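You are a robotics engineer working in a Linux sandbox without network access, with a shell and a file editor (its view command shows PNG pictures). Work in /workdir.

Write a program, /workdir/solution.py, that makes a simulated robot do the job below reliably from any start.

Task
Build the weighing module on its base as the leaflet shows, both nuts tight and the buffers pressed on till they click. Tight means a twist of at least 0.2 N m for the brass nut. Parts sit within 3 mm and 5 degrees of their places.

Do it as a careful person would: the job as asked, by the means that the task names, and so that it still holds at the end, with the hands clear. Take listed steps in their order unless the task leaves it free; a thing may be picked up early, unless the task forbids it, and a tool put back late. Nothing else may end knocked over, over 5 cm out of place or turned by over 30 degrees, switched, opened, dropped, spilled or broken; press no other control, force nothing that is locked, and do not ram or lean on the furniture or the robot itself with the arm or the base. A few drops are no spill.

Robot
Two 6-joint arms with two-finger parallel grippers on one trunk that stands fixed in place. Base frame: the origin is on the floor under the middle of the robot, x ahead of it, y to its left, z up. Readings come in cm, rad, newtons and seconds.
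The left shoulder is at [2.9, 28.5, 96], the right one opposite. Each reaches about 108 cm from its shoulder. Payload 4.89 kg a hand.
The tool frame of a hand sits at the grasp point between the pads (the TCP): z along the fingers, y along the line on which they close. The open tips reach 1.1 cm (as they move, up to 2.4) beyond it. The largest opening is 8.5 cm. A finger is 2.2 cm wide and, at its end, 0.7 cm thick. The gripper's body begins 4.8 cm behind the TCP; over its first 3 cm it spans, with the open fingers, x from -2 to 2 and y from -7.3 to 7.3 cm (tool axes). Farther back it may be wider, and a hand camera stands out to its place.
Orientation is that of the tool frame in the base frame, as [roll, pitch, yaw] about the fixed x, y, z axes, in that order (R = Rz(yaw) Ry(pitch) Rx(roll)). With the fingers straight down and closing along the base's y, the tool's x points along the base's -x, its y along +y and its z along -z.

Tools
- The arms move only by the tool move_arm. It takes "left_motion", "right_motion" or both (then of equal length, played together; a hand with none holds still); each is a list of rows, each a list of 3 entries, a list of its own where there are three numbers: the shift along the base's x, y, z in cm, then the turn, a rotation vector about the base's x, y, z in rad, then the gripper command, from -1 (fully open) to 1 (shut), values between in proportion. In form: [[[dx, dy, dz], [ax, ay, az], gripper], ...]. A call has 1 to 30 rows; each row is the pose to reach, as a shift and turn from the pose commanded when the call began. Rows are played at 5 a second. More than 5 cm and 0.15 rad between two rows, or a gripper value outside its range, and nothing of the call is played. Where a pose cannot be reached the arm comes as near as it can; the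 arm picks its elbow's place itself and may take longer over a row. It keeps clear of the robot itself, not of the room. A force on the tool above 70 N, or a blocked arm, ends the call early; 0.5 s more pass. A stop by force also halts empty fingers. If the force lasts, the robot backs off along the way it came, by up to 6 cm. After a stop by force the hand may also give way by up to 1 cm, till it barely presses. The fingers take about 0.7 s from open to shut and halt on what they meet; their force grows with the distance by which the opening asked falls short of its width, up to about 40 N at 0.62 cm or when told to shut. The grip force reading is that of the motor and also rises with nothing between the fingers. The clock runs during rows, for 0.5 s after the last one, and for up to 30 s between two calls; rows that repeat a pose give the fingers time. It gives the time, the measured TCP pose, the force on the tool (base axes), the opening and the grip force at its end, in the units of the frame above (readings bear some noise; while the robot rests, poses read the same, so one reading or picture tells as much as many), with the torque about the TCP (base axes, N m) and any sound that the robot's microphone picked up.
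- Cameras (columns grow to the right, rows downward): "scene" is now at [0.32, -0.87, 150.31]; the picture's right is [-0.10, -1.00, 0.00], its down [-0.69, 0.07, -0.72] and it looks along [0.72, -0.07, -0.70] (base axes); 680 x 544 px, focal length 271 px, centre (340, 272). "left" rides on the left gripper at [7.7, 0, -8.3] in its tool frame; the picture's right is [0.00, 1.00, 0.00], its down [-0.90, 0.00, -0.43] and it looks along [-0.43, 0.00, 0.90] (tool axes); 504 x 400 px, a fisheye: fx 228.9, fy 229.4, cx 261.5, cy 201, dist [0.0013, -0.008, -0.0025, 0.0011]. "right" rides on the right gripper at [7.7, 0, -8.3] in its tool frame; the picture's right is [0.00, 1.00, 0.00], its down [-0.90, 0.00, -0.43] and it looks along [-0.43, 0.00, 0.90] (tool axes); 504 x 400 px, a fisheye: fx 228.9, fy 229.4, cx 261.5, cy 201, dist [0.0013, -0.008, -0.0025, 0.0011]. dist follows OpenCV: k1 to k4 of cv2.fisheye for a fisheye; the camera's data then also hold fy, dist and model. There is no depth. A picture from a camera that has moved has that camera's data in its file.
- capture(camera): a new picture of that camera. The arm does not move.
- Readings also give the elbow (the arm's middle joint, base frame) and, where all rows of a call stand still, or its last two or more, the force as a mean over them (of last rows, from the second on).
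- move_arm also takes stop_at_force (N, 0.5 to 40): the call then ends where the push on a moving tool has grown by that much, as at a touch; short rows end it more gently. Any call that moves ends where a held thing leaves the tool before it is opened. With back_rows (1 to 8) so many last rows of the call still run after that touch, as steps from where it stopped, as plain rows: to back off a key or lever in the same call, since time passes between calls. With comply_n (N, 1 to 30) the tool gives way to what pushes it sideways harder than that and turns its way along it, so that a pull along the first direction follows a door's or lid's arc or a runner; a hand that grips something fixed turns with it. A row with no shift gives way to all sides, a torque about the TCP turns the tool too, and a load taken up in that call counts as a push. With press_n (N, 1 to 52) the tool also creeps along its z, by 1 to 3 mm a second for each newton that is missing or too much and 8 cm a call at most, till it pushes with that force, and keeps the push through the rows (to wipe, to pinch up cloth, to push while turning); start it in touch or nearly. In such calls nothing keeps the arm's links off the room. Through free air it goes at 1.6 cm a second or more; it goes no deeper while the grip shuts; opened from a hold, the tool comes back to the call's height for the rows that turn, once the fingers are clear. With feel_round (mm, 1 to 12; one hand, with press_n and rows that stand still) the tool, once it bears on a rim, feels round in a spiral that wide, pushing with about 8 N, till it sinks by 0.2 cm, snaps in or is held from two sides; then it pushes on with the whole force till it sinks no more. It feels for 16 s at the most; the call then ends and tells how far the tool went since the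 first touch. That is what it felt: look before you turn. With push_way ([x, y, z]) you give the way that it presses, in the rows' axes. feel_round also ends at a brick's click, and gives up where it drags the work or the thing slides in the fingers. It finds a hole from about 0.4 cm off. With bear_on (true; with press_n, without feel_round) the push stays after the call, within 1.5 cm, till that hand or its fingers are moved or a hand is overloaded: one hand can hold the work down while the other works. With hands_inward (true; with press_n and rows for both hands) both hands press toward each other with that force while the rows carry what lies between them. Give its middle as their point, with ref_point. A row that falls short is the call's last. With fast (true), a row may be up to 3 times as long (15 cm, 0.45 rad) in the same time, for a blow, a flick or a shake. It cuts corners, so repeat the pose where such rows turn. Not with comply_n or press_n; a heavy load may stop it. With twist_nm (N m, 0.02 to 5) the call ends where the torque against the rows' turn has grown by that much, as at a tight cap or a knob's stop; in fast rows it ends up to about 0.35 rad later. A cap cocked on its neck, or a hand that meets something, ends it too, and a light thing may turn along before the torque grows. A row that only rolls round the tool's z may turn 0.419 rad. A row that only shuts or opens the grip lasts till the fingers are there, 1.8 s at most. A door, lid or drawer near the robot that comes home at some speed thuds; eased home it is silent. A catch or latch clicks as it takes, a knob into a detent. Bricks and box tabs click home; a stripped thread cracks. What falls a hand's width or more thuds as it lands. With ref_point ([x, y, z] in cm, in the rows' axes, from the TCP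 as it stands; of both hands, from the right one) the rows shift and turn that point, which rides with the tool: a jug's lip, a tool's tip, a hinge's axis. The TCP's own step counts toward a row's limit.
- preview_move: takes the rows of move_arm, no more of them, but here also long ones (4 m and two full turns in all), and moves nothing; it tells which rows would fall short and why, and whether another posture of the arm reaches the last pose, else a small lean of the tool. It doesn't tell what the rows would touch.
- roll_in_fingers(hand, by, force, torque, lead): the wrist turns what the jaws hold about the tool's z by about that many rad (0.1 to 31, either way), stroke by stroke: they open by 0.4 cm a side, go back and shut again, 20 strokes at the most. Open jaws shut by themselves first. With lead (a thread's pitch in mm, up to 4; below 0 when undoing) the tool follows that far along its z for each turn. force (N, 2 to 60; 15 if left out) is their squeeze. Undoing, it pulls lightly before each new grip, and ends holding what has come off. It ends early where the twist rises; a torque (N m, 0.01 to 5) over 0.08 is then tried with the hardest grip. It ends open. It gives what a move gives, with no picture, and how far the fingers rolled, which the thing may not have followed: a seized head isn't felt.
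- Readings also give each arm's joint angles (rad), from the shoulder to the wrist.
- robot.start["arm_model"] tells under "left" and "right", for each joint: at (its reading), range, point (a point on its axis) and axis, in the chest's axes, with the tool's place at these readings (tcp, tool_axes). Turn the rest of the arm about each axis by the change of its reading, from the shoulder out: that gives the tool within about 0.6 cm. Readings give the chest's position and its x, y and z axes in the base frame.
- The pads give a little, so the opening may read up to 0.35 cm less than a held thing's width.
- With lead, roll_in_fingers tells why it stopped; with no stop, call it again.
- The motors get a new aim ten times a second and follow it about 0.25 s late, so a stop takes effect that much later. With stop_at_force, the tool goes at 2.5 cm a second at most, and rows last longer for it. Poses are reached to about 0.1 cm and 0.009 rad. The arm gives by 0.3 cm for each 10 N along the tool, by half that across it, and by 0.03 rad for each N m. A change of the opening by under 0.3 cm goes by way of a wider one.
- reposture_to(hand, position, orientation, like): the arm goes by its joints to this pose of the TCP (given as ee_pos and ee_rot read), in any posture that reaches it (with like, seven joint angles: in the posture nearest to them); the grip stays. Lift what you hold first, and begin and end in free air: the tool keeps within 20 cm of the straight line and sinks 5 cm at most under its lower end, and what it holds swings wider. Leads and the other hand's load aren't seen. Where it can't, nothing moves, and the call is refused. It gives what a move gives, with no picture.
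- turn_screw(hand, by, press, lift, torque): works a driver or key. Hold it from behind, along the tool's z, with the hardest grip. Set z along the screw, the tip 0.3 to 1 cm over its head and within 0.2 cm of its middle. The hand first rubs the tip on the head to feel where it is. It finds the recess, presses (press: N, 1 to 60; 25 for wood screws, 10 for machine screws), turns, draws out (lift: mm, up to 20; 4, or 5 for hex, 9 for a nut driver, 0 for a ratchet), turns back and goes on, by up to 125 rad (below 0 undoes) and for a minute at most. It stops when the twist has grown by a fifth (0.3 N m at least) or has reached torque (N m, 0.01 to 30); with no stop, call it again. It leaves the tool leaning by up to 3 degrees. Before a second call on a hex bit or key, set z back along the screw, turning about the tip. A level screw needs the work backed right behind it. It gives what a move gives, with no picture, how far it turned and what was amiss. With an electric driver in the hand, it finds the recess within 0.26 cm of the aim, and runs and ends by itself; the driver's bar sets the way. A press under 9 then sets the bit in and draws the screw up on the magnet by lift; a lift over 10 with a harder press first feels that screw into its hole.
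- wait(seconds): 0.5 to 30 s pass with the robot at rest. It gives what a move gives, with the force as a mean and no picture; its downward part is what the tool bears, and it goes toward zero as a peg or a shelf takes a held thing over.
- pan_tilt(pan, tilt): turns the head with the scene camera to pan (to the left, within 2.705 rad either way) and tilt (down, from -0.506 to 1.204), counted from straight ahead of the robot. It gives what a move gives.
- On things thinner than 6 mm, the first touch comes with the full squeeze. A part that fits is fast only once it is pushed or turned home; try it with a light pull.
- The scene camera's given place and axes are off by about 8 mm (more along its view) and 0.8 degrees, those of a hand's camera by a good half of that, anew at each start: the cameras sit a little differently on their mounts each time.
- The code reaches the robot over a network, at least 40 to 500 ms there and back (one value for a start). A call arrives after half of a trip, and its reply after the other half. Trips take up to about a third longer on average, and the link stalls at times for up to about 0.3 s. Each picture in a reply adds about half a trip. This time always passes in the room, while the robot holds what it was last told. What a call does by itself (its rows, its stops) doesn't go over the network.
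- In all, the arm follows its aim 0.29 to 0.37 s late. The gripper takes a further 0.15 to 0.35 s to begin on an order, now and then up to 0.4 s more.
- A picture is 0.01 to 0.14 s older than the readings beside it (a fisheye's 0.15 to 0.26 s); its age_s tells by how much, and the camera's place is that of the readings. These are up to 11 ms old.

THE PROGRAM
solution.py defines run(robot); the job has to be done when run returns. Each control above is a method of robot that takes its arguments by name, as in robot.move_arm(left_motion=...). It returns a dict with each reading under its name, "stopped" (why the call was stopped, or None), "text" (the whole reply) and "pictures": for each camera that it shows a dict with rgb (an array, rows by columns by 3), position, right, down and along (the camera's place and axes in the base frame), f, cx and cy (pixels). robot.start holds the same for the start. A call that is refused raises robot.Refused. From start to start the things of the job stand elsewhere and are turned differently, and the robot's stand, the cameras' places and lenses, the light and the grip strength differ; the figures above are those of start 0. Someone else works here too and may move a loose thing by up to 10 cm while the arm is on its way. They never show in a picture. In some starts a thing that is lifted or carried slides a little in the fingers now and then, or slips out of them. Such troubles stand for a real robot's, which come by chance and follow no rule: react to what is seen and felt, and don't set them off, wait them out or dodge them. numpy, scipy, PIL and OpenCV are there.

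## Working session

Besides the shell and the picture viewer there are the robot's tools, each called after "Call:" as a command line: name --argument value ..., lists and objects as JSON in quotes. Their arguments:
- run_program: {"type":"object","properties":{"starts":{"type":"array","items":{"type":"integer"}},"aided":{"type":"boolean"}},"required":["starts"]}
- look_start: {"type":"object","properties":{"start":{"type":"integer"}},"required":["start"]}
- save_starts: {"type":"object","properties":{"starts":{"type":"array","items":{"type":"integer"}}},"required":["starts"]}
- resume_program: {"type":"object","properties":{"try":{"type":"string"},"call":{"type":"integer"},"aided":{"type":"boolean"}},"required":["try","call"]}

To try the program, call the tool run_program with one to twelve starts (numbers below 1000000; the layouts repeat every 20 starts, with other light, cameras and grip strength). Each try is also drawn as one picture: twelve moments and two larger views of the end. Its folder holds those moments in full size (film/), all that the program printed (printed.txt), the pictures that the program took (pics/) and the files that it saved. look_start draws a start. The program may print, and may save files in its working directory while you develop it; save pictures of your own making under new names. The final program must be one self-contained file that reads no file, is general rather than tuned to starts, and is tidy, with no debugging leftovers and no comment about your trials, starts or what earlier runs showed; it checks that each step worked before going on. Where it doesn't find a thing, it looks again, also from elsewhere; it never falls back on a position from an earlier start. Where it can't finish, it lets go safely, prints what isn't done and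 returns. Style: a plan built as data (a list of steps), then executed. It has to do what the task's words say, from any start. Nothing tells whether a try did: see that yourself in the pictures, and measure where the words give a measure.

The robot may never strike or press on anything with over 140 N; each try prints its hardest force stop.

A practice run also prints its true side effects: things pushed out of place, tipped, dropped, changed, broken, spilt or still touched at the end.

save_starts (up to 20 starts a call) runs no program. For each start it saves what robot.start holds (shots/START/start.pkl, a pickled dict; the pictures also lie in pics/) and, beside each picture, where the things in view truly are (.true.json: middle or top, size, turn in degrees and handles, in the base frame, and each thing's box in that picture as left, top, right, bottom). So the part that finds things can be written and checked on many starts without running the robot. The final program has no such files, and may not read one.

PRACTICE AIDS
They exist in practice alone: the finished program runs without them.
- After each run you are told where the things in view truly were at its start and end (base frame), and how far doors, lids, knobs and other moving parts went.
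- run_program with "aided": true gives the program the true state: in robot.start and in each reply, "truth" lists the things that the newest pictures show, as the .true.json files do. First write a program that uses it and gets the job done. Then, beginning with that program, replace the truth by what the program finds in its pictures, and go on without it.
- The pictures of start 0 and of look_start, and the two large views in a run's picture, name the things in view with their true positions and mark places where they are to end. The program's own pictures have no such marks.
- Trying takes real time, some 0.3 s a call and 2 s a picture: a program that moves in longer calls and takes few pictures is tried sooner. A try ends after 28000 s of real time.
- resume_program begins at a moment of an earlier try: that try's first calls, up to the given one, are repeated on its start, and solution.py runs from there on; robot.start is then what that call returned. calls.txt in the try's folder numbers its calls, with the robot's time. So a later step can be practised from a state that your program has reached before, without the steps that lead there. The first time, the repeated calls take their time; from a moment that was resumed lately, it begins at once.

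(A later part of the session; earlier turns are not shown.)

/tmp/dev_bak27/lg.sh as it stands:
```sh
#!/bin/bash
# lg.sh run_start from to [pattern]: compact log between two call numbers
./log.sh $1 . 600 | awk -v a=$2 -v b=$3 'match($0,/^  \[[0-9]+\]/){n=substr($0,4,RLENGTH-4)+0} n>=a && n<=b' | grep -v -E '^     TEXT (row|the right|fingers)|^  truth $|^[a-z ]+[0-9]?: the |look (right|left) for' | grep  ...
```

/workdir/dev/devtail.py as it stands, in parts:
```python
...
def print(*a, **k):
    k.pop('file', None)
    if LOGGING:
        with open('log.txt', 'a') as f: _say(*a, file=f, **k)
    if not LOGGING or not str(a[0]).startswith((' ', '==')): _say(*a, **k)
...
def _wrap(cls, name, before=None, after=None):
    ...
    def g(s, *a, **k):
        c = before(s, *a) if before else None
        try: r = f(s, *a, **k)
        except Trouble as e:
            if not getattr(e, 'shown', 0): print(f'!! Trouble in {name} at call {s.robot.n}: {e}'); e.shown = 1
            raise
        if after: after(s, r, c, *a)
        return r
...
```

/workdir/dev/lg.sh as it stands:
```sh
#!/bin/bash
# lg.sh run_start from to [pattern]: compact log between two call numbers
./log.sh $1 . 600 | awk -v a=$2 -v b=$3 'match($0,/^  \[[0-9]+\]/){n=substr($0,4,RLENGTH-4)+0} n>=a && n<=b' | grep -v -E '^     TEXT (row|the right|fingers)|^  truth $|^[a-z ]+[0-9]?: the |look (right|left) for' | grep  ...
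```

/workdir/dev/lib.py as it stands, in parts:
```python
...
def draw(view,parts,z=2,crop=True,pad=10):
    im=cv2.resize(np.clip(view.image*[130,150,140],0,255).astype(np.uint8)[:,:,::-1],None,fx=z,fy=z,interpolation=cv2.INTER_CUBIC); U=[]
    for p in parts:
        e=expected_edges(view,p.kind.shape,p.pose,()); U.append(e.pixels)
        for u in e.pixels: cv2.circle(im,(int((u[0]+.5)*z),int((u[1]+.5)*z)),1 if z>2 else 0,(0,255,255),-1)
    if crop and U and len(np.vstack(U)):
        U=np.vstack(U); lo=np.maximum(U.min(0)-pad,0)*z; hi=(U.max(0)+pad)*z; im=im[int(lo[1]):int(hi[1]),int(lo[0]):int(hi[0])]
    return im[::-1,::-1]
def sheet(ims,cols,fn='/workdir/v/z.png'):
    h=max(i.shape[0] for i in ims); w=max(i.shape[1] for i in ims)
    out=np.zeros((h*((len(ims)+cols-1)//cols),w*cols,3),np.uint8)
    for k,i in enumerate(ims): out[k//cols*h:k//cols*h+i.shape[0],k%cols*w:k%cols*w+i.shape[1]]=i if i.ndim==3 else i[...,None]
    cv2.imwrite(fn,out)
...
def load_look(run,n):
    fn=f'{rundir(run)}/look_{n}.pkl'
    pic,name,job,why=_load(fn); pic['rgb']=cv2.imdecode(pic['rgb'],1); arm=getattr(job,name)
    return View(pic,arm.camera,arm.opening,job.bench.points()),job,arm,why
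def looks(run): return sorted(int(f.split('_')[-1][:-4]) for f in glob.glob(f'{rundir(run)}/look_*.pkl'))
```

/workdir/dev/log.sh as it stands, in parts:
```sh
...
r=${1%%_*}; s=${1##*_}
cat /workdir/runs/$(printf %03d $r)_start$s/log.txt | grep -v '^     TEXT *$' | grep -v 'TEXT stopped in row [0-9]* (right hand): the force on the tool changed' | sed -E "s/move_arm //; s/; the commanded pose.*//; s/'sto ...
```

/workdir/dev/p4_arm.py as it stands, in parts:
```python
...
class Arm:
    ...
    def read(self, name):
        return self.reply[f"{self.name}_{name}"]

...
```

```bash
cd /workdir; ls runs/027_start58 | head -30; ls runs/027_start58/pics | wc -l; ls runs/027_start58/pics | sed -n '100,125p'; cat dev/lib.py; cat dev/p4_arm.py
```

```text
calls.txt
ck_102.pkl
ck_103.pkl
ck_143.pkl
ck_154.pkl
ck_170.pkl
ck_181.pkl
ck_197.pkl
ck_213.pkl
ck_221.pkl
ck_241.pkl
ck_270.pkl
ck_284.pkl
ck_310.pkl
ck_324.pkl
ck_332.pkl
ck_352.pkl
ck_360.pkl
ck_372.pkl
ck_380.pkl
ck_393.pkl
ck_40.pkl
ck_401.pkl
ck_414.pkl
ck_422.pkl
ck_434.pkl
ck_442.pkl
ck_443.pkl
ck_455.pkl
ck_51.pkl
596
204_right.png
208_right.json
208_right.png
210_right.json
210_right.png
221_right.json
221_right.png
227_right.json
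227_right.png
230_right.json
230_right.png
234_right.json
234_right.png
238_right.json
238_right.png
240_right.json
240_right.png
251_right.json
251_right.png
253_right.json
253_right.png
256_right.json
256_right.png
259_right.json
259_right.png
264_right.json
import glob,pickle,json,time,sys
for _f in sorted(glob.glob('/workdir/dev/p[0-9]_*.py')): exec(compile(open(_f).read(),_f,'exec'))
np.set_printoptions(precision=3,suppress=True,linewidth=170)
BP=grid_points(62,104,-60,24,74,1.0).reshape(-1,3)
def tool_of(r,h): return frame(r[h+'_ee_pos'],Rotation.from_euler('xyz',r[h+'_ee_rot']).as_rotvec())
def draw(view,parts,z=2,crop=True,pad=10):
    im=cv2.resize(np.clip(view.image*[130,150,140],0,255).astype(np.uint8)[:,:,::-1],None,fx=z,fy=z,interpolation=cv2.INTER_CUBIC); U=[]
    for p in parts:
        e=expected_edges(view,p.kind.shape,p.pose,()); U.append(e.pixels)
        for u in e.pixels: cv2.circle(im,(int((u[0]+.5)*z),int((u[1]+.5)*z)),1 if z>2 else 0,(0,255,255),-1)
    if crop and U and len(np.vstack(U)):
        U=np.vstack(U); lo=np.maximum(U.min(0)-pad,0)*z; hi=(U.max(0)+pad)*z; im=im[int(lo[1]):int(hi[1]),int(lo[0]):int(hi[0])]
    return im[::-1,::-1]
def sheet(ims,cols,fn='/workdir/v/z.png'):
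    h=max(i.shape[0] for i in ims); w=max(i.shape[1] for i in ims)
    out=np.zeros((h*((len(ims)+cols-1)//cols),w*cols,3),np.uint8)
    for k,i in enumerate(ims): out[k//cols*h:k//cols*h+i.shape[0],k%cols*w:k%cols*w+i.shape[1]]=i if i.ndim==3 else i[...,None]
    cv2.imwrite(fn,out)
VERBOSE=False;RESUME=None;CALL0=None
_t=open('/workdir/dev/devtail.py').read(); exec(_t[:_t.index("_wrap(Job, 'look'")])
def rundir(run):
    r,_,s=str(run).partition('_'); return glob.glob(f'/workdir/runs/{int(r):03d}_start{s or "*"}')[0]
def load_look(run,n):
    fn=f'{rundir(run)}/look_{n}.pkl'
    pic,name,job,why=_load(fn); pic['rgb']=cv2.imdecode(pic['rgb'],1); arm=getattr(job,name)
    return View(pic,arm.camera,arm.opening,job.bench.points()),job,arm,why
def looks(run): return sorted(int(f.split('_')[-1][:-4]) for f in glob.glob(f'{rundir(run)}/look_*.pkl'))
# ----------------------------------------------------------------------------
# An arm
# ----------------------------------------------------------------------------


class Arm:
    ROW_SHIFT, ROW_TURN = 4.0, 0.14
    WRIST_LIMIT = 2.92
    REST_AHEAD, REST_ASIDE = 52.0, 46.0    # where a hand waits while the other works

    def __init__(self, robot, name):
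        self.robot, self.name, self.reply = robot, name, robot.start
        self.aim, self.grip = self.pose, -1.0
        self.held, self.width = None, 0.0    # the part in the fingers, posed in the tool frame, and its width there
        self.sounds = ""
        self.camera = Camera(robot.start["pictures"][name], self.pose)
        model = robot.start["arm_model"][name]
        points, axes = np.array(model["point"]), np.array(model["axis"])

        def link(a, b):
            return norm(np.cross(points[b] - points[a], axes[1]))

        self.shoulder = points[0] + robot.start["chest position"]
        self.span = link(1, 3) + link(3, 4)
        self.wrist_link = link(4, 6) if link(5, 6) < 1 else abs((points[6] - points[5]) @ axes[5])
        self.hand_length = norm(np.cross(np.array(model["tcp"]) - points[5], axes[5]))
        self.side_step = float((points[5] - points[0]) @ axes[1])

    def read(self, name):
        return self.reply[f"{self.name}_{name}"]

    @property
    def side(self):
        return math.copysign(1, self.shoulder[1])

    @property
    def pose(self):
        return frame(self.read("ee_pos"), Rotation.from_euler("xyz", self.read("ee_rot")).as_rotvec())

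    @property
    def opening(self):
        return self.read("grip_width")

    @property
    def gripping(self):
        return self.held is not None and self.opening > max(self.width - 0.6, 0.08)

    def posture(self, pose):
        """For a tool pose: the forearm's end, the arm's heading and the wrist's roll."""
        fx, fy, fz = fingers = pose[:3, 2]
        wrist = pose[:3, 3] - self.hand_length * fingers - self.shoulder
        heading = math.atan2(wrist[1], wrist[0]) - math.asin(self.side_step / max(math.hypot(*wrist[:2]), 20))
        c, s = math.cos(heading), math.sin(heading)
        outward = np.array([-fz * c, -fz * s, fx * c + fy * s]) / math.hypot(fz, fx * c + fy * s)
        forearm = wrist - self.side_step * np.array([-s, c, 0]) - self.wrist_link * outward
        return forearm, heading, math.atan2(pose[:3, 1] @ -outward, pose[:3, 0] @ -outward)

    def wrist_joints(self, pose):
        """The middles of the wrist's housings."""
        forearm, heading, _ = self.posture(pose)
        end = self.shoulder + forearm
        return np.array([end, end + self.side_step * np.array([-math.sin(heading), math.cos(heading), 0]),
                         pose[:3, 3] - self.hand_length * pose[:3, 2]])

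    def slack(self, pose):
        """How much farther the arm could stretch, or bring its wrist toward the waiting hand."""
        x, y = pose[:2, 3] - self.hand_length * pose[:2, 2]
        apart = 0.5 * (x - self.REST_AHEAD) + 0.87 * (self.side * y + self.REST_ASIDE)
        return min(self.span - norm(self.posture(pose)[0]), apart - 22)

    def roll(self, pose):
        return self.posture(pose)[2]

    def reaches(self, pose, slack=0.5):
        return self.slack(pose) > slack and abs(self.roll(pose)) < self.WRIST_LIMIT

    def within_reach(self, pose, slack=1.0):
        """The pose, drawn in toward the shoulder as far as the arm needs."""
        inward = self.shoulder[:2] - pose[:2, 3]
        while self.slack(pose) < slack:
            pose = shifted(pose, *(0.3 * inward / norm(inward)))
        return pose

    def unwound(self, pose):
        """A tool pose as position, lean and the yaw that the wrist gets to without passing its stop."""
        axis = np.cross((0, 0, -1), pose[:3, 2])
        lean = axis / (norm(axis) + 1e-12) * math.acos(np.clip(-pose[2, 2], -1, 1))
        yaw = yaw_of(frame(turn=-lean) @ pose @ inverse(FINGERS_DOWN))
        _, heading, roll = self.posture(pose)
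        return np.r_[pose[:3, 3], lean, heading + roll + wrap(yaw - heading - roll)]

    def path(self, *poses, step=ROW_SHIFT):
        """The poses of the rows that lead from the first tool pose through the others."""
        rows = []
        for a, b in zip(map(self.unwound, poses), map(self.unwound, poses[1:])):
            turn = math.hypot(norm(b[3:6] - a[3:6]), b[6] - a[6]) * 1.05
            count = math.ceil(max(norm(b[:3] - a[:3]) / step, turn / self.ROW_TURN, 1e-3))
            rows += [frame(p[:3], p[3:6]) @ flat(0, 0, 0, p[6]) @ FINGERS_DOWN for p in np.linspace(a, b, count + 1)[1:]]
        return rows

    def play(self, poses, **options):
        """Go through the poses in as few calls as may be. Tells whether the hand got through them."""
        while poses:
            count = next((k for k, pose in enumerate(poses[:30]) if norm(turn_between(self.aim, pose)) > 2.8), 30)
            batch, poses = poses[:count], poses[count:]
            rows = [[(pose[:3, 3] - self.aim[:3, 3]).tolist(), turn_between(self.aim, pose).tolist(), self.grip] for pose in batch]
            self.reply = self.robot.move_arm(**{f"{self.name}_motion": rows}, **options)
            self.aim = batch[-1]
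            self.sounds += f" {self.reply.get('heard', '')}"
            short = norm(self.pose[:3, 3] - self.aim[:3, 3])
            if self.reply["stopped"] or short > 2.5:
                self.aim = self.pose
                return False
            if short > 0.4 or norm(turn_between(self.aim, self.pose)) > 0.03:
                self.aim = self.pose
                poses = poses and self.path(self.aim, poses[0]) + poses[1:]
        return True

    def move(self, *goals, step=ROW_SHIFT, **options):
        """A move through free air; where it ends also corrects what the arm is thought to aim at."""
        poses = self.path(self.aim, *goals, step=step)
        arrived = self.play(poses + poses[-1:] * 2, **options)
        self.aim = blend(self.aim, self.pose, 0.5)
        return arrived

    def press(self, force, poses=None, **options):
        """Push along the fingers with that force, standing still or while going through the poses."""
        self.play(poses or [self.aim] * 2, press_n=force, **options)
        self.aim = self.pose

    def use(self, control, **arguments):
        """Call one of the robot's other controls for this hand."""
        self.reply = getattr(self.robot, control)(hand=self.name, **arguments)
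        self.aim = self.pose
        return self.reply

    def work_fingers(self, opening):
        """Open the fingers that wide; 0 shuts them."""
        grip = float(np.clip(1 - 2 * opening / FULL_OPENING, -1, 1))
        if grip != self.grip:
            self.grip = grip
            self.play([self.aim] * 2)
```

```bash
cd /workdir/dev; cat p6_plan.py
```

```text
# ----------------------------------------------------------------------------
# The plan, in the leaflet's order
# ----------------------------------------------------------------------------


@dataclass(frozen=True)
class Step:
    name: str
    kind: Kind
    onto: str       # the part whose pins take this one
    place: tuple    # in that part's frame
    pins: float     # how far the pins stand above the place
    fixing: str     # "slip", "screw", "click" or "lay"


PLAN = [
    Step("lower spacer", SPACER, "base", (-6.1, 0, 1.4), 4.1, "slip"),
    Step("load cell", CELL, "base", (-2.0, 0, 2.4), 3.1, "slip"),
    Step("lower nut", NUT, "base", (-7.2, 0, 4.6), 0.9, "screw"),
    Step("upper spacer", SPACER, "load cell", (4.1, 0, 2.2), 2.9, "slip"),
    Step("carrier", CARRIER, "load cell", (5.2, 0, 3.2), 1.9, "slip"),
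    Step("upper nut", NUT, "load cell", (5.2, 0, 4.2), 0.9, "screw"),
    *[Step(f"buffer {k + 1}", BUFFER, "carrier", (x, y, 1.0), 0.9, "click") for k, (x, y) in enumerate(CORNERS)],
    Step("pan", PAN, "carrier", (0, 0, 3.1), 1.0, "lay"),
]
LAST_STEP = {step.kind: step for step in PLAN}
NEEDED = collections.Counter(step.kind for step in PLAN)


class Trouble(Exception):
    """A try went wrong; the step may be tried again."""


class DeadEnd(Trouble):
    """Trying again would do harm, or no good."""


# ----------------------------------------------------------------------------
# Choosing grasps, places and ways
# ----------------------------------------------------------------------------

LEANS = [0] + [side * lean for lean in (0.05, 0.1, 0.2, 0.3, 0.42, 0.55, 0.7) for side in (1, -1)]
APPROACH = 5.0    # how far back along the fingers the hand waits and looks before a grasp
HOVER = 0.8       # how far above its pins a part waits while the hand looks at it
STEEP_LEANS = (0, 0.3, -0.3, 0.55, -0.55, 0.7, -0.7, -0.87, -1.02)
SWINGS = np.array([frame(turn=(roll, -lean, 0)) @ FINGERS_DOWN for lean in np.linspace(-1.05, 0.7, 36) for roll in np.linspace(-0.85, 0.85, 35)
                   if math.hypot(lean / (0.72 if lean > 0 else 1.06), roll / 0.86) < 1])    # in which the hand can set a part down


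@dataclass(eq=False)
class Grasp:
    part: Part
    held: np.ndarray    # the part's pose in the tool frame
    width: float
    opening: float
    cost: float
    for_fitting: bool = False

    @property
    def tool(self):
        return self.part.pose @ inverse(self.held)


def backed_off(tool, length):
    return tool @ frame((0, 0, -length))


def ways_to_hold(part):
    """Every grip of a standing part, with the camera on either side and the fingers at every lean."""
    for grip in part.kind.grips:
        for yaw in (grip.yaw, grip.yaw + math.pi):
            for lean in LEANS:
                sine = math.sin(lean)
                tips = flat(grip.x, grip.y, grip.z, yaw) @ tool_pose((1.1 * sine, 0, 1.1 * abs(sine)), 0, lean)
                held = inverse(backed_off(tips, tip_reach(grip.width)))
                yield Grasp(part, held, grip.width, grip.width, grip.cost + 4 * abs(lean), grip.for_fitting)


def release_for(held, width):
    """Over the origin: the tool pose in which a part, so held, is let go as nearly standing as may be."""
    kind = held.kind
    ups = SWINGS[:, 2, :3] @ held.pose[:3, :3]
    pose = SWINGS[np.argmin(np.arccos(np.clip(ups[:, 2], -1, 1)) + 0.3 * np.abs(ups) @ (kind.high - kind.middle))] @ held.pose
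    pose = np.eye(4) if tilt_of(pose) < 0.06 else flat(0, 0, 0, -yaw_of(pose)) @ pose
    tool = pose @ inverse(held.pose)
    lowest = min(apply(pose, kind.surface)[:, 2].min(), apply(tool, HAND_BODY)[:, 2].min() - 0.85,
                 *(apply(tool, finger_points(round(width + play, 1)))[:, 2].min() - 0.05 for play in (0, 0.8)))
    return shifted(tool, *-apply(pose, kind.middle)[:2], -lowest)


def ways_to_free(part):
    """Pinches of a part that lies anyhow. Those cost the least that are deep and let the hand stand the part up."""
    kind = part.kind
    pinches = [((grip.x, grip.y, kind.waist), (-math.sin(grip.yaw), math.cos(grip.yaw), 0), grip.width, grip.cost) for grip in kind.grips]
    pinches += [((x, y, thickness / 2), (0, 0, 1), thickness, 0.5) for x, y, thickness in kind.flat_grips]
    for (point, axis, width, cost), side, lean in itertools.product(pinches, (1, -1), STEEP_LEANS):
        x, y, z = side * part.pose[:3, :3] @ axis
        if abs(z) > 0.65:
            continue
        pads = flat(*apply(part.pose, point), math.atan2(-x, y)) @ frame(turn=(math.asin(z), 0, 0)) @ tool_pose((0, 0, 0), 0, lean)
        for aside, depth in itertools.product((0, 0.5, -0.5, 0.9, -0.9), (0.8, 0.5, 0.25, 0)):
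            held = Part(kind, inverse(pads @ frame((aside, 0, depth - tip_reach(width)))) @ part.pose)
            let_go = release_for(held, width) @ held.pose
            fall = apply(let_go, kind.surface)[:, 2].min() + (apply(let_go, kind.middle) - kind.middle)[2]
            awkward = cost + 1.5 * abs(z) + 0.8 * abs(lean) + abs(aside) + 1.2 * (0.8 - depth)
            yield Grasp(part, held.pose, width, width, 2 + awkward + 4 * tilt_of(let_go) + 1.2 * fall)


def shuts_freely(bench, arm, grasp):
    """Whether the fingers meet nothing but the faces that they are to grip."""
    kind = grasp.part.kind
    for opening, back in itertools.product((grasp.width + 0.4, grasp.opening), (0, 1.5, 3)):
        held = shifted(grasp.held, dz=back)
        if (finger_shape(opening).contains(apply(held, kind.surface), 0.1).any()
                or kind.shape.contains(apply(inverse(held), finger_points(round(opening, 1))), 0.1).any()):
            return False
    return bench.room(arm, grasp.tool, grasp.width, [grasp.part], margins=(0.08,)) > 0


def has_room(bench, arm, grasp):
    """Whether the open fingers can come down round the part; sets the opening and adds to the cost."""
    for play, cost in ((1.8, 0.0), (1.1, 0.4)):
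        room = 1.0
        for back in (0, 2.5, APPROACH):
            room = room and min(room, bench.room(arm, backed_off(grasp.tool, back), grasp.width + play, [grasp.part]))
        if room:
            grasp.opening, grasp.cost = grasp.width + play, grasp.cost + cost + 1 - room
            if not grasp.part.fallen or shuts_freely(bench, arm, grasp):
                return True
    return False


def best_grasp(bench, arm, part, suits=lambda grasp: True):
    """The cheapest grasp that the arm reaches, that has room and that suits; None if there is none."""
    grasps = [grasp for grasp in (ways_to_free if part.fallen else ways_to_hold)(part)
              if arm.reaches(grasp.tool) and arm.reaches(shifted(backed_off(grasp.tool, APPROACH), dz=1))]
    for grasp in grasps:
        grasp.cost += 0.15 * abs(arm.roll(grasp.tool)) + 0.7 * bench.tries_like(grasp.tool)
    best = None
    for grasp in sorted(grasps, key=lambda grasp: grasp.cost):
        if best and grasp.cost > best.cost:
            break
        if has_room(bench, arm, grasp) and (not best or grasp.cost < best.cost) and suits(grasp):
            best = grasp
    return best


@dataclass(eq=False)
class Sweep:
    """A way to move a part with the tips of the shut fingers: they bear on its top, or else push it from behind."""
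    arm: Arm
    first: np.ndarray
    shift: np.ndarray
    on_top: bool
    worth: float


def sweeps(bench, arm, part, margin):
    """The ways to bring a part out into the open in which the fingers keep `margin` from everything else."""
    others, body = [other for other in bench.module + bench.loose if other is not part], apply(part.pose, part.kind.surface)
    cloud, fingers = np.vstack([apply(other.pose, other.kind.surface) for other in others]), finger_shape(0)
    top, foot = np.r_[part.centre[:2], body[:, 2].max()], np.r_[part.centre[:2], body[:, 2].min() + 0.4]
    walls = cloud[cloud[:, 2] > foot[2] + 0.1, :2]

    def worth(shift):
        spot = top + shift
        cramped = 0.15 * max(3 - arm.slack(tool_pose(spot)), 0) + 0.3 * max(10 - bench.look_up(bench.to_tall, spot)[0], 0)
        return min(np.linalg.norm(walls - spot[:2], axis=1).min(), part.kind.radius + 3.8) - cramped - 0.08 * norm(shift)

    def slides(shift):
        return bench.look_up(bench.to_edge, top + shift)[0] > 6 and not any(
            other.kind.shape.contains(apply(inverse(other.pose), body + shift + (0, 0, 0.3)), -0.15).any() for other in others)

    def passes(tool):
        points = apply(inverse(tool), cloud)
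        return (not fingers.contains(points, margin).any() and not HAND.contains(points, 2 * margin).any()
                and arm.reaches(tool) and bench.is_free(apply(tool, HAND_BODY), 0.6, others + [part]))

    def starts(tips):
        """Where the tips may begin, the lanes that they may then take, and how far off the top's middle they are."""
        for aside in [np.zeros(3), *(0.7 * part.kind.high[1] * ways[::2])]:
            yield shifted(tips, *(top + aside)), lanes, aside
        for lane in lanes:
            first = shifted(tips, *foot)
            while any(part.holds(apply(backed_off(first, back), finger_points(0)), -0.25).any() for back in (0, 1.5)):
                first = shifted(first, *(-0.4 * lane[0]))
            yield first, [lane], None

    ways = ring(12) @ others[0].pose[:3, :3].T
    lanes = [list(itertools.takewhile(slides, np.arange(0.7, 8, 0.7)[:, None] * way)) for way in ways]
    lanes = [lane for lane in lanes if lane and max(map(worth, lane)) > worth(0) + 0.3]
    for (x, y, _), lean in itertools.product(ways, STEEP_LEANS):
        tips = tool_pose((0, 0, 0), math.atan2(y, x), lean) @ frame((-1.1 * np.sign(lean), 0, -tip_reach(0)))
        for first, open_lanes, aside in starts(tips) if arm.reaches(shifted(tips, *top)) else ():
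            on_top = aside is not None
            if (not all(passes(backed_off(first, back)) for back in np.arange(-0.3 * on_top, APPROACH))
                    or not bench.room(arm, backed_off(first, APPROACH), 0)):
                continue
            for lane in open_lanes:
                shift = max(itertools.takewhile(lambda shift: passes(shifted(first, *shift)), lane), key=worth, default=0)
                if worth(shift) > worth(0) + 0.3 and norm(shift) > 1:
                    awkward = 0.4 * abs(lean) + 0.05 * abs(arm.roll(first)) + 2 * bench.tries_like(first)
                    if on_top:
                        along_axis = abs(part.pose[:3, 2] @ shift)
                        awkward += 1 + (aside @ shift + 3 * along_axis) / norm(shift) + 0.6 * norm(aside)
                    yield Sweep(arm, first, shift, on_top, worth(shift) - awkward)


def place_of(bench, step):
    return bench.built[step.onto].pose @ frame(step.place)


def foreseen(bench, step):
    """The bench as it will be when the step's turn has come."""
    later, turn = copy.copy(bench), PLAN.index(step)
    later.built = dict(bench.built)
    later.loose = [part for part in bench.loose if PLAN.index(LAST_STEP[part.kind]) >= turn]
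    for earlier in PLAN[:turn]:
        later.built.setdefault(earlier.name, Part(earlier.kind, place_of(later, earlier)))
    return later


def seat_for(bench, arm, step, held, width, spare=0.0):
    """The pose in which a part, so held, is best set on its place; None if the hand cannot do that."""
    lean = math.acos(np.clip(-held[2, 2], -1, 1))
    if lean > {"slip": 0.4, "lay": 0.45, "click": 0.25, "screw": 0.07}[step.fixing]:
        return None
    seats = [place_of(bench, step) @ flat(0, 0, 0, yaw) for yaw in np.arange(0, 2 * math.pi - 0.01, step.kind.period or math.pi / 10)]
    roll = 2.2 if step.fixing == "screw" else 0.0
    for seat in sorted(seats, key=lambda seat: abs(arm.roll(seat @ inverse(held)) - roll)):
        tool = seat @ inverse(held)
        if (arm.reaches(tool, 0.5 + spare) and arm.reaches(shifted(tool, dz=step.pins + HOVER), 0.3 + spare)
                and bench.room(arm, tool, width + 1.0, margins=(0.03,))):
            return seat
    return None


def hold_on_nut(arm, foot):
    """The tool pose for turning a nut that stands at `foot`: on its axis, and as upright as the arm reaches."""
    grip, axis = NUT.grips[0], np.cross(foot - arm.shoulder, (0, 0, 1))
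    upright = backed_off(tool_pose(foot + (0, 0, grip.z), arm.unwound(arm.aim)[6]), tip_reach(grip.width))
    poses = [about(frame(foot + (0, 0, NUT.waist)), frame(turn=lean * axis / norm(axis)), upright) for lean in np.arange(0, 0.08, 0.005)]
    return next((pose for pose in poses if arm.slack(pose) > 0.15), poses[-1])


def direct_grasp(bench, arm, part, step):
    """A grasp with which the part can go straight to its place; if may be, with reach to spare for its swinging between the pads."""
    def with_spare(spare):
        return best_grasp(bench, arm, part, lambda grasp: grasp.for_fitting
                          and seat_for(bench, arm, step, grasp.held, grasp.width, spare) is not None)

    grasp = with_spare(0.0)
    return grasp and step.fixing == "slip" and with_spare(1.0) or grasp


def free_spot(bench, arm, fitter, step):
    """A pose on the bench at which `arm` can stand the part that it holds, so that `fitter` can take it on."""
    kind, later, release = arm.held.kind, foreseen(bench, step), release_for(arm.held, arm.width)
    here, goal = apply(arm.aim @ arm.held.pose, kind.middle), place_of(later, step)[:3, 3]
    spots = grid_points(*WORK_AREA, bench.z, 2.5).reshape(-1, 3)
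    spots = [spot for spot in spots[bench.look_up(bench.to_edge, spots) > kind.high[1] + 4]
             if fitter.slack(tool_pose(spot + (0, 0, APPROACH + 3))) > 1.5]
    spots.sort(key=lambda spot: distance(spot, here) + 0.5 * distance(spot, goal) - 2 * min(bench.look_up(bench.to_edge, spot)[0], 12))
    yaws = sorted(np.arange(0, 2 * math.pi - 0.01, math.pi / 8), key=lambda yaw: abs(arm.roll(flat(*goal, yaw) @ release)))
    extent = np.vstack([kind.surface, apply(release @ arm.held.pose, kind.surface)])

    def has_space(place, margin):
        points, tool = apply(place, extent), place @ release
        return (arm.reaches(tool) and arm.reaches(shifted(backed_off(tool, APPROACH), dz=1))
                and bench.look_up(bench.to_edge, points).min() > 2.5 and bench.look_up(bench.to_clutter, points).min() > 3.5
                and bench.is_free(points, margin)
                and all(bench.room(arm, backed_off(tool, back), arm.width + 0.8, margins=(0.8,)) for back in (0, 2.5, APPROACH)))

    for margin in (2.5, 1.2) if tilt_of(release @ arm.held.pose) < 0.06 else (5.0, 2.5):
        places = (flat(*spot, yaw) for spot in spots if bench.is_free(spot[None], min(kind.high[1], 1.5) + margin) for yaw in yaws)
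        for place in itertools.islice((place for place in places if has_space(place, margin)), 60):
            if direct_grasp(later, fitter, Part(kind, place), step):
                return place
    raise Trouble(f"no free spot for the {kind.name}")


def is_clear(bench, arm, tool, margin):
    """Whether the hand, and what it holds, can be at that pose."""
    if not arm.reaches(tool, 0.1) or not bench.room(arm, tool, arm.opening, margins=(margin,)):
        return False
    if arm.held is None:
        return True
    points = apply(tool @ arm.held.pose, arm.held.kind.surface)
    return points[:, 2].min() > bench.z + margin and bench.is_free(points, margin)


def way_to(bench, arm, goal):
    """Poses that lead the hand up, across and down to the goal. A part is carried low, just above the loose ones."""
    start = arm.aim
    line = [start] + arm.path(start, goal, step=1.5)
    floors = np.full(len(line), max(start[2, 3], goal[2, 3]))
    if arm.held:
        tallest = max([part.kind.high[2] for part in bench.loose], default=0) + 0.6
        floors = np.array([pose[2, 3] + bench.z + tallest - apply(pose @ arm.held.pose, arm.held.kind.surface)[:, 2].min() for pose in line])
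        floors[[0, -1]] = np.maximum(floors[[0, -1]], (start[2, 3], goal[2, 3]))

    def at(pose, height):
        return arm.within_reach(shifted(pose, dz=height - pose[2, 3]), 0.2)

    def least_height(pose, floor, margin):
        for height in floor + np.r_[0:8, 8:20:2]:
            raised = at(pose, height)
            near_end = min(norm(raised[:3, 3] - end[:3, 3]) for end in (start, goal)) < 2 * margin + 1
            if is_clear(bench, arm, raised, 0.3 if near_end else margin):
                return height
        return math.inf

    slopes = np.array([[0.65 * max(distance(a[:2, 3], b[:2, 3]) - 3.2, 0) for a in line] for b in line])
    for margin in (1.5, 0.6):
        heights = (np.array([least_height(pose, floor, margin) for pose, floor in zip(line, floors)]) - slopes).max(1)
        if np.isfinite(heights).all():
            way = [at(pose, height) for pose, height in zip(line, heights)]
            return way[:-1:2] + [way[-1], goal]
    return None


def viewpoint(arm, target, away, yaw=0.0, lean=0.0):
    """A tool pose from which the hand's camera sees the target, clear of the fingers."""
    pose = tool_pose((0, 0, 0), yaw, lean)
    eye, sight = (pose @ arm.camera.mount)[:3, 3], pose[:3, :3] @ (-0.25, 0, 0.968)
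    return arm.within_reach(shifted(pose, *(np.array(target) - away * sight - eye)))


def viewpoint_over(bench, arm, tool):
    """Back along the fingers from a tool pose, as far as the hand needs with its present opening."""
    poses = [arm.within_reach(backed_off(tool, APPROACH + more), 0.2) for more in (0, 2, 4, 7)]
    return next((pose for pose in poses if is_clear(bench, arm, pose, 0.6)), poses[-1])
```

```bash
cd /workdir/dev; cat > /tmp/a.py <<'E'
exec(open("lib.py").read())
L=looks('27_58'); print([n for n in L if 436<n<490])
ims=[]
for n in (440,447,449,451,453,455):
    n=min(L,key=lambda k:abs(k-n))
    v,job,arm,why=load_look('27_58',n)
    ims.append(draw(v,[],z=1,crop=False))
sheet(ims,3)
E
python /tmp/a.py
```

```text
[437, 440, 447, 449, 451, 453, 455, 459, 461, 464, 466, 468, 470, 472, 474, 476, 478, 480, 482, 484, 486, 488]
```

View /workdir/v/z.png

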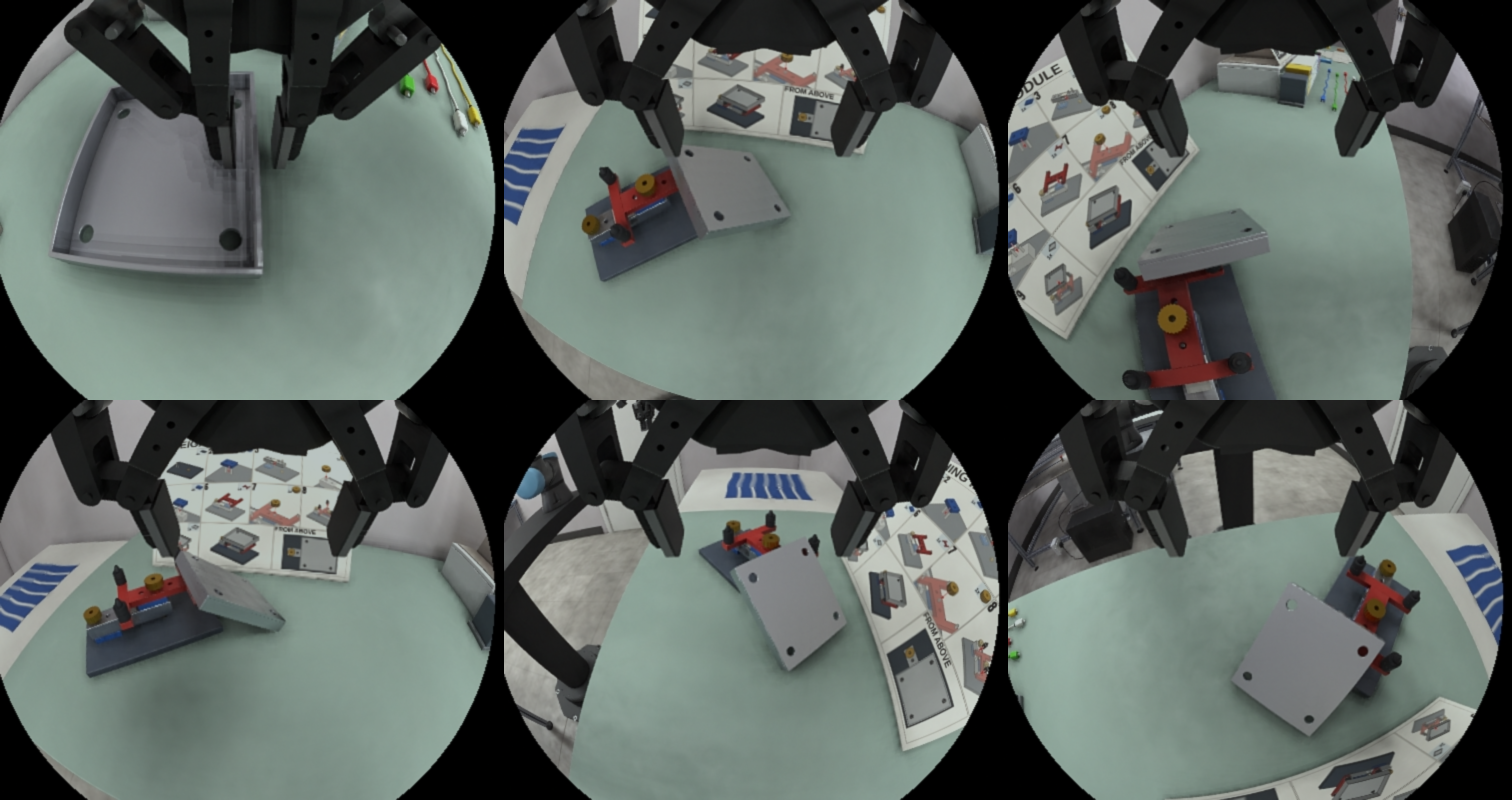

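```bash
cd /workdir/runs; for d in 026_* 027_*; do echo "$d $(grep -c . $d/calls.txt) | $(grep '^!! Trouble' $d/log.txt | sed -E 's/!! Trouble in //; s/ at call /@/; s/the hand was stopped on its way: stopped in //; s/ \(right hand\)//' | cut -c1-70 | tr '\n' ';')"; done | cut -c1-700
```

```text
026_start50 457 | travel@89: row 12: the held thing left the tool; the commanded pose is;travel@178: row 8: the held thing left the tool; the commanded pose is;travel@269: row 12: the held thing left the tool; the commanded pose i;
026_start51 311 | 
026_start53 851 | travel@130: row 14: the held thing left the tool; the commanded pose i;travel@191: row 11: the held thing left the tool; the commanded pose i;travel@235: row 8: the held thing left the tool; the commanded pose is;fetch@541: the pan buffer could not be fetched;fetch@759: the pan buffer could not be fetched;
026_start54 297 | 
026_start57 320 | 
026_start60 341 | 
026_start61 341 | 
026_start62 353 | travel@73: row 1: the held thing left the tool; the commanded pose is ;
026_start63 352 | 
026_start68 450 | travel@200: row 17: the held thing left the tool; the commanded pose i;travel@401: row 15: the held thing left the tool; the commanded pose i;
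026_start69 345 | 
026_start72 424 | line_up@100: the brass nut has slid in the fingers;travel@262: row 11: the held thing left the tool; the commanded pose i;
027_start55 355 | 
027_start56 329 | 
027_start58 851 | slip@86: the load cell did not go onto its pins;travel@103: row 9: the held thing left the tool; the commanded pose is;slip@154: the load cell did not go onto its pins;slip@181: the load cell did not go onto its pins;travel@443: row 28: the held thing left the tool; the commanded pose i;track_base@455: the base is not where it was;
027_start59 524 | inspect@138: the spacer block does not sit right;inspect@177: the spacer block does not sit right;inspect@216: the spacer block does not sit right;inspect@255: the spacer block does not sit right;inspect@294: the spacer block does not sit right;
027_start64 334 | 
027_start65 365 | travel@157: row 7 (left hand): the held thing left the tool; the comma;
027_start66 355 | travel@71: row 10: the held thing left the tool; the commanded pose is;
027_start67 354 | 
027_start70 340 | 
027_start73 333 | 
027_start74 299 | 
027_start92 399 | 
```

```bash
cd /workdir/dev; ./lg.sh 27_59 60 300 'inspect|==|!!|turned|straight|fitted|lower gap|twist|roll' 220 | head -70; sed -n '/^def fit_turned/,/^def /p' p3_vision.py
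```

```text
  inspect lower spacer err (-0.06,-0.04,0.15) yaw -0.3 tilt 0.0 score 0.89 in base frame (-6.16,-0.04,1.40) yaw -0.3 tilt 0.0 world (85.15,-4.85,75.40) yaw -90.9 tilt 0.0
== load cell (checkpoint 64)
== line_up load cell (checkpoint 72)
  lower gap 1.85
  fitted,off home [-0.082 -0.043  0.075] [-0.007 -0.002 -0.   ]
  inspect load cell err (0.00,-0.02,0.19) yaw -0.3 tilt 1.3 score 0.75 in base frame (-2.00,-0.02,2.40) yaw -0.3 tilt 0.0 world (85.14,-9.01,76.40) yaw -90.9 tilt 0.0
== lower nut (checkpoint 87)
== line_up lower nut (checkpoint 95)
  lower gap 0.59
  [102] t230 r {'press_n': 5,'twist_nm': 0.15} [85.16,-3.79,81.85] r[3.14,0.002,2.916] F=[2.2,0.3,3.6] M=[-0.05,-0.11,0.0] w=2.62  
  [103] t234 r {'press_n': 5,'twist_nm': 0.15} [85.22,-3.75,81.8] r[3.136,0.0,0.84] F=[-0.2,-3.6,6.5] M=[0.04,0.05,0.02] w=2.62  
  [105] t=299.3 roll_in_fingers r n=0 {'hand': 'right','by': 31,'lead': 1.0,'torque': 0.3} [85.2,-3.78,81.59] r[3.134,0.014,0.833] F=[0.01,0.29,-0.17] M=[0.02,-0.01,0.01] w=4.05  {'fingers rolled': 15.708,'strokes': 6}
  [106] t=364.2 roll_in_fingers r n=0 {'hand': 'right','by': 31,'lead': 1.0,'torque': 0.3} [85.29,-3.8,81.29] r[-3.138,0.002,0.832] F=[-0.43,0.01,-0.05] M=[0.01,-0.02,0.02] w=4.05  {'fingers rolled': 15.708,'strokes': 6}
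  [107] t=389.0 roll_in_fingers r n=0 {'hand': 'right','by': 31,'lead': 1.0,'torque': 0.3} [85.22,-3.79,81.2] r[-3.136,-0.01,2.958] F=[-0.13,0.05,-0.26] M=[0.04,0.0,-0.03] w=4.05 the twist at the wrist rose to the torque
  fitted,off home [ 0.013  0.007 -0.13 ] [-0.017 -0.    -2.711]
  inspect lower nut err (-0.01,0.02,0.11) yaw 0.0 tilt 0.0 score 0.90 in base frame (-7.21,0.02,4.60) yaw 0.0 tilt 0.0 world (85.14,-3.79,78.60) yaw -90.5 tilt 0.0
== upper spacer (checkpoint 115)
== line_up upper spacer (checkpoint 123)
  lower gap 2.85
  fitted,off home [-0.138 -0.001 -0.036] [ 0.009 -0.002  0.003]
!! Trouble in inspect at call 138: the spacer block does not sit right
== upper spacer (checkpoint 138)
== line_up upper spacer (checkpoint 162)
  lower gap 2.88
  fitted,off home [-0.312  0.063 -0.029] [ 0.004 -0.001 -0.   ]
!! Trouble in inspect at call 177: the spacer block does not sit right
== upper spacer (checkpoint 177)
== line_up upper spacer (checkpoint 201)
  lower gap 2.91
  fitted,off home [-0.328  0.087  0.004] [-0.004  0.002  0.001]
!! Trouble in inspect at call 216: the spacer block does not sit right
== upper spacer (checkpoint 216)
== line_up upper spacer (checkpoint 240)
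  lower gap 2.87
  fitted,off home [-0.316  0.112 -0.016] [-0.003 -0.    -0.001]
!! Trouble in inspect at call 255: the spacer block does not sit right
== upper spacer (checkpoint 255)
== line_up upper spacer (checkpoint 279)
  lower gap 2.84
  fitted,off home [-0.344  0.037 -0.041] [0.003 0.005 0.   ]
!! Trouble in inspect at call 294: the spacer block does not sit right
== upper spacer (checkpoint 294)
def fit_turned(views, part, pivot, others):
    """The pose of a part that may have turned about a pin."""
    poses = [fit(views, part.kind, lambda x: about(pivot, flat(x[0], x[1], 0, x[2]), part.pose), (0.03, 0.03, 0.05), stages, others)
             for stages in (FINE, COARSE)]
    return max(poses, key=lambda pose: sum(agreement(view, part.kind, pose, others)[0] for view in views))


def fit_held(view, held, width):
```

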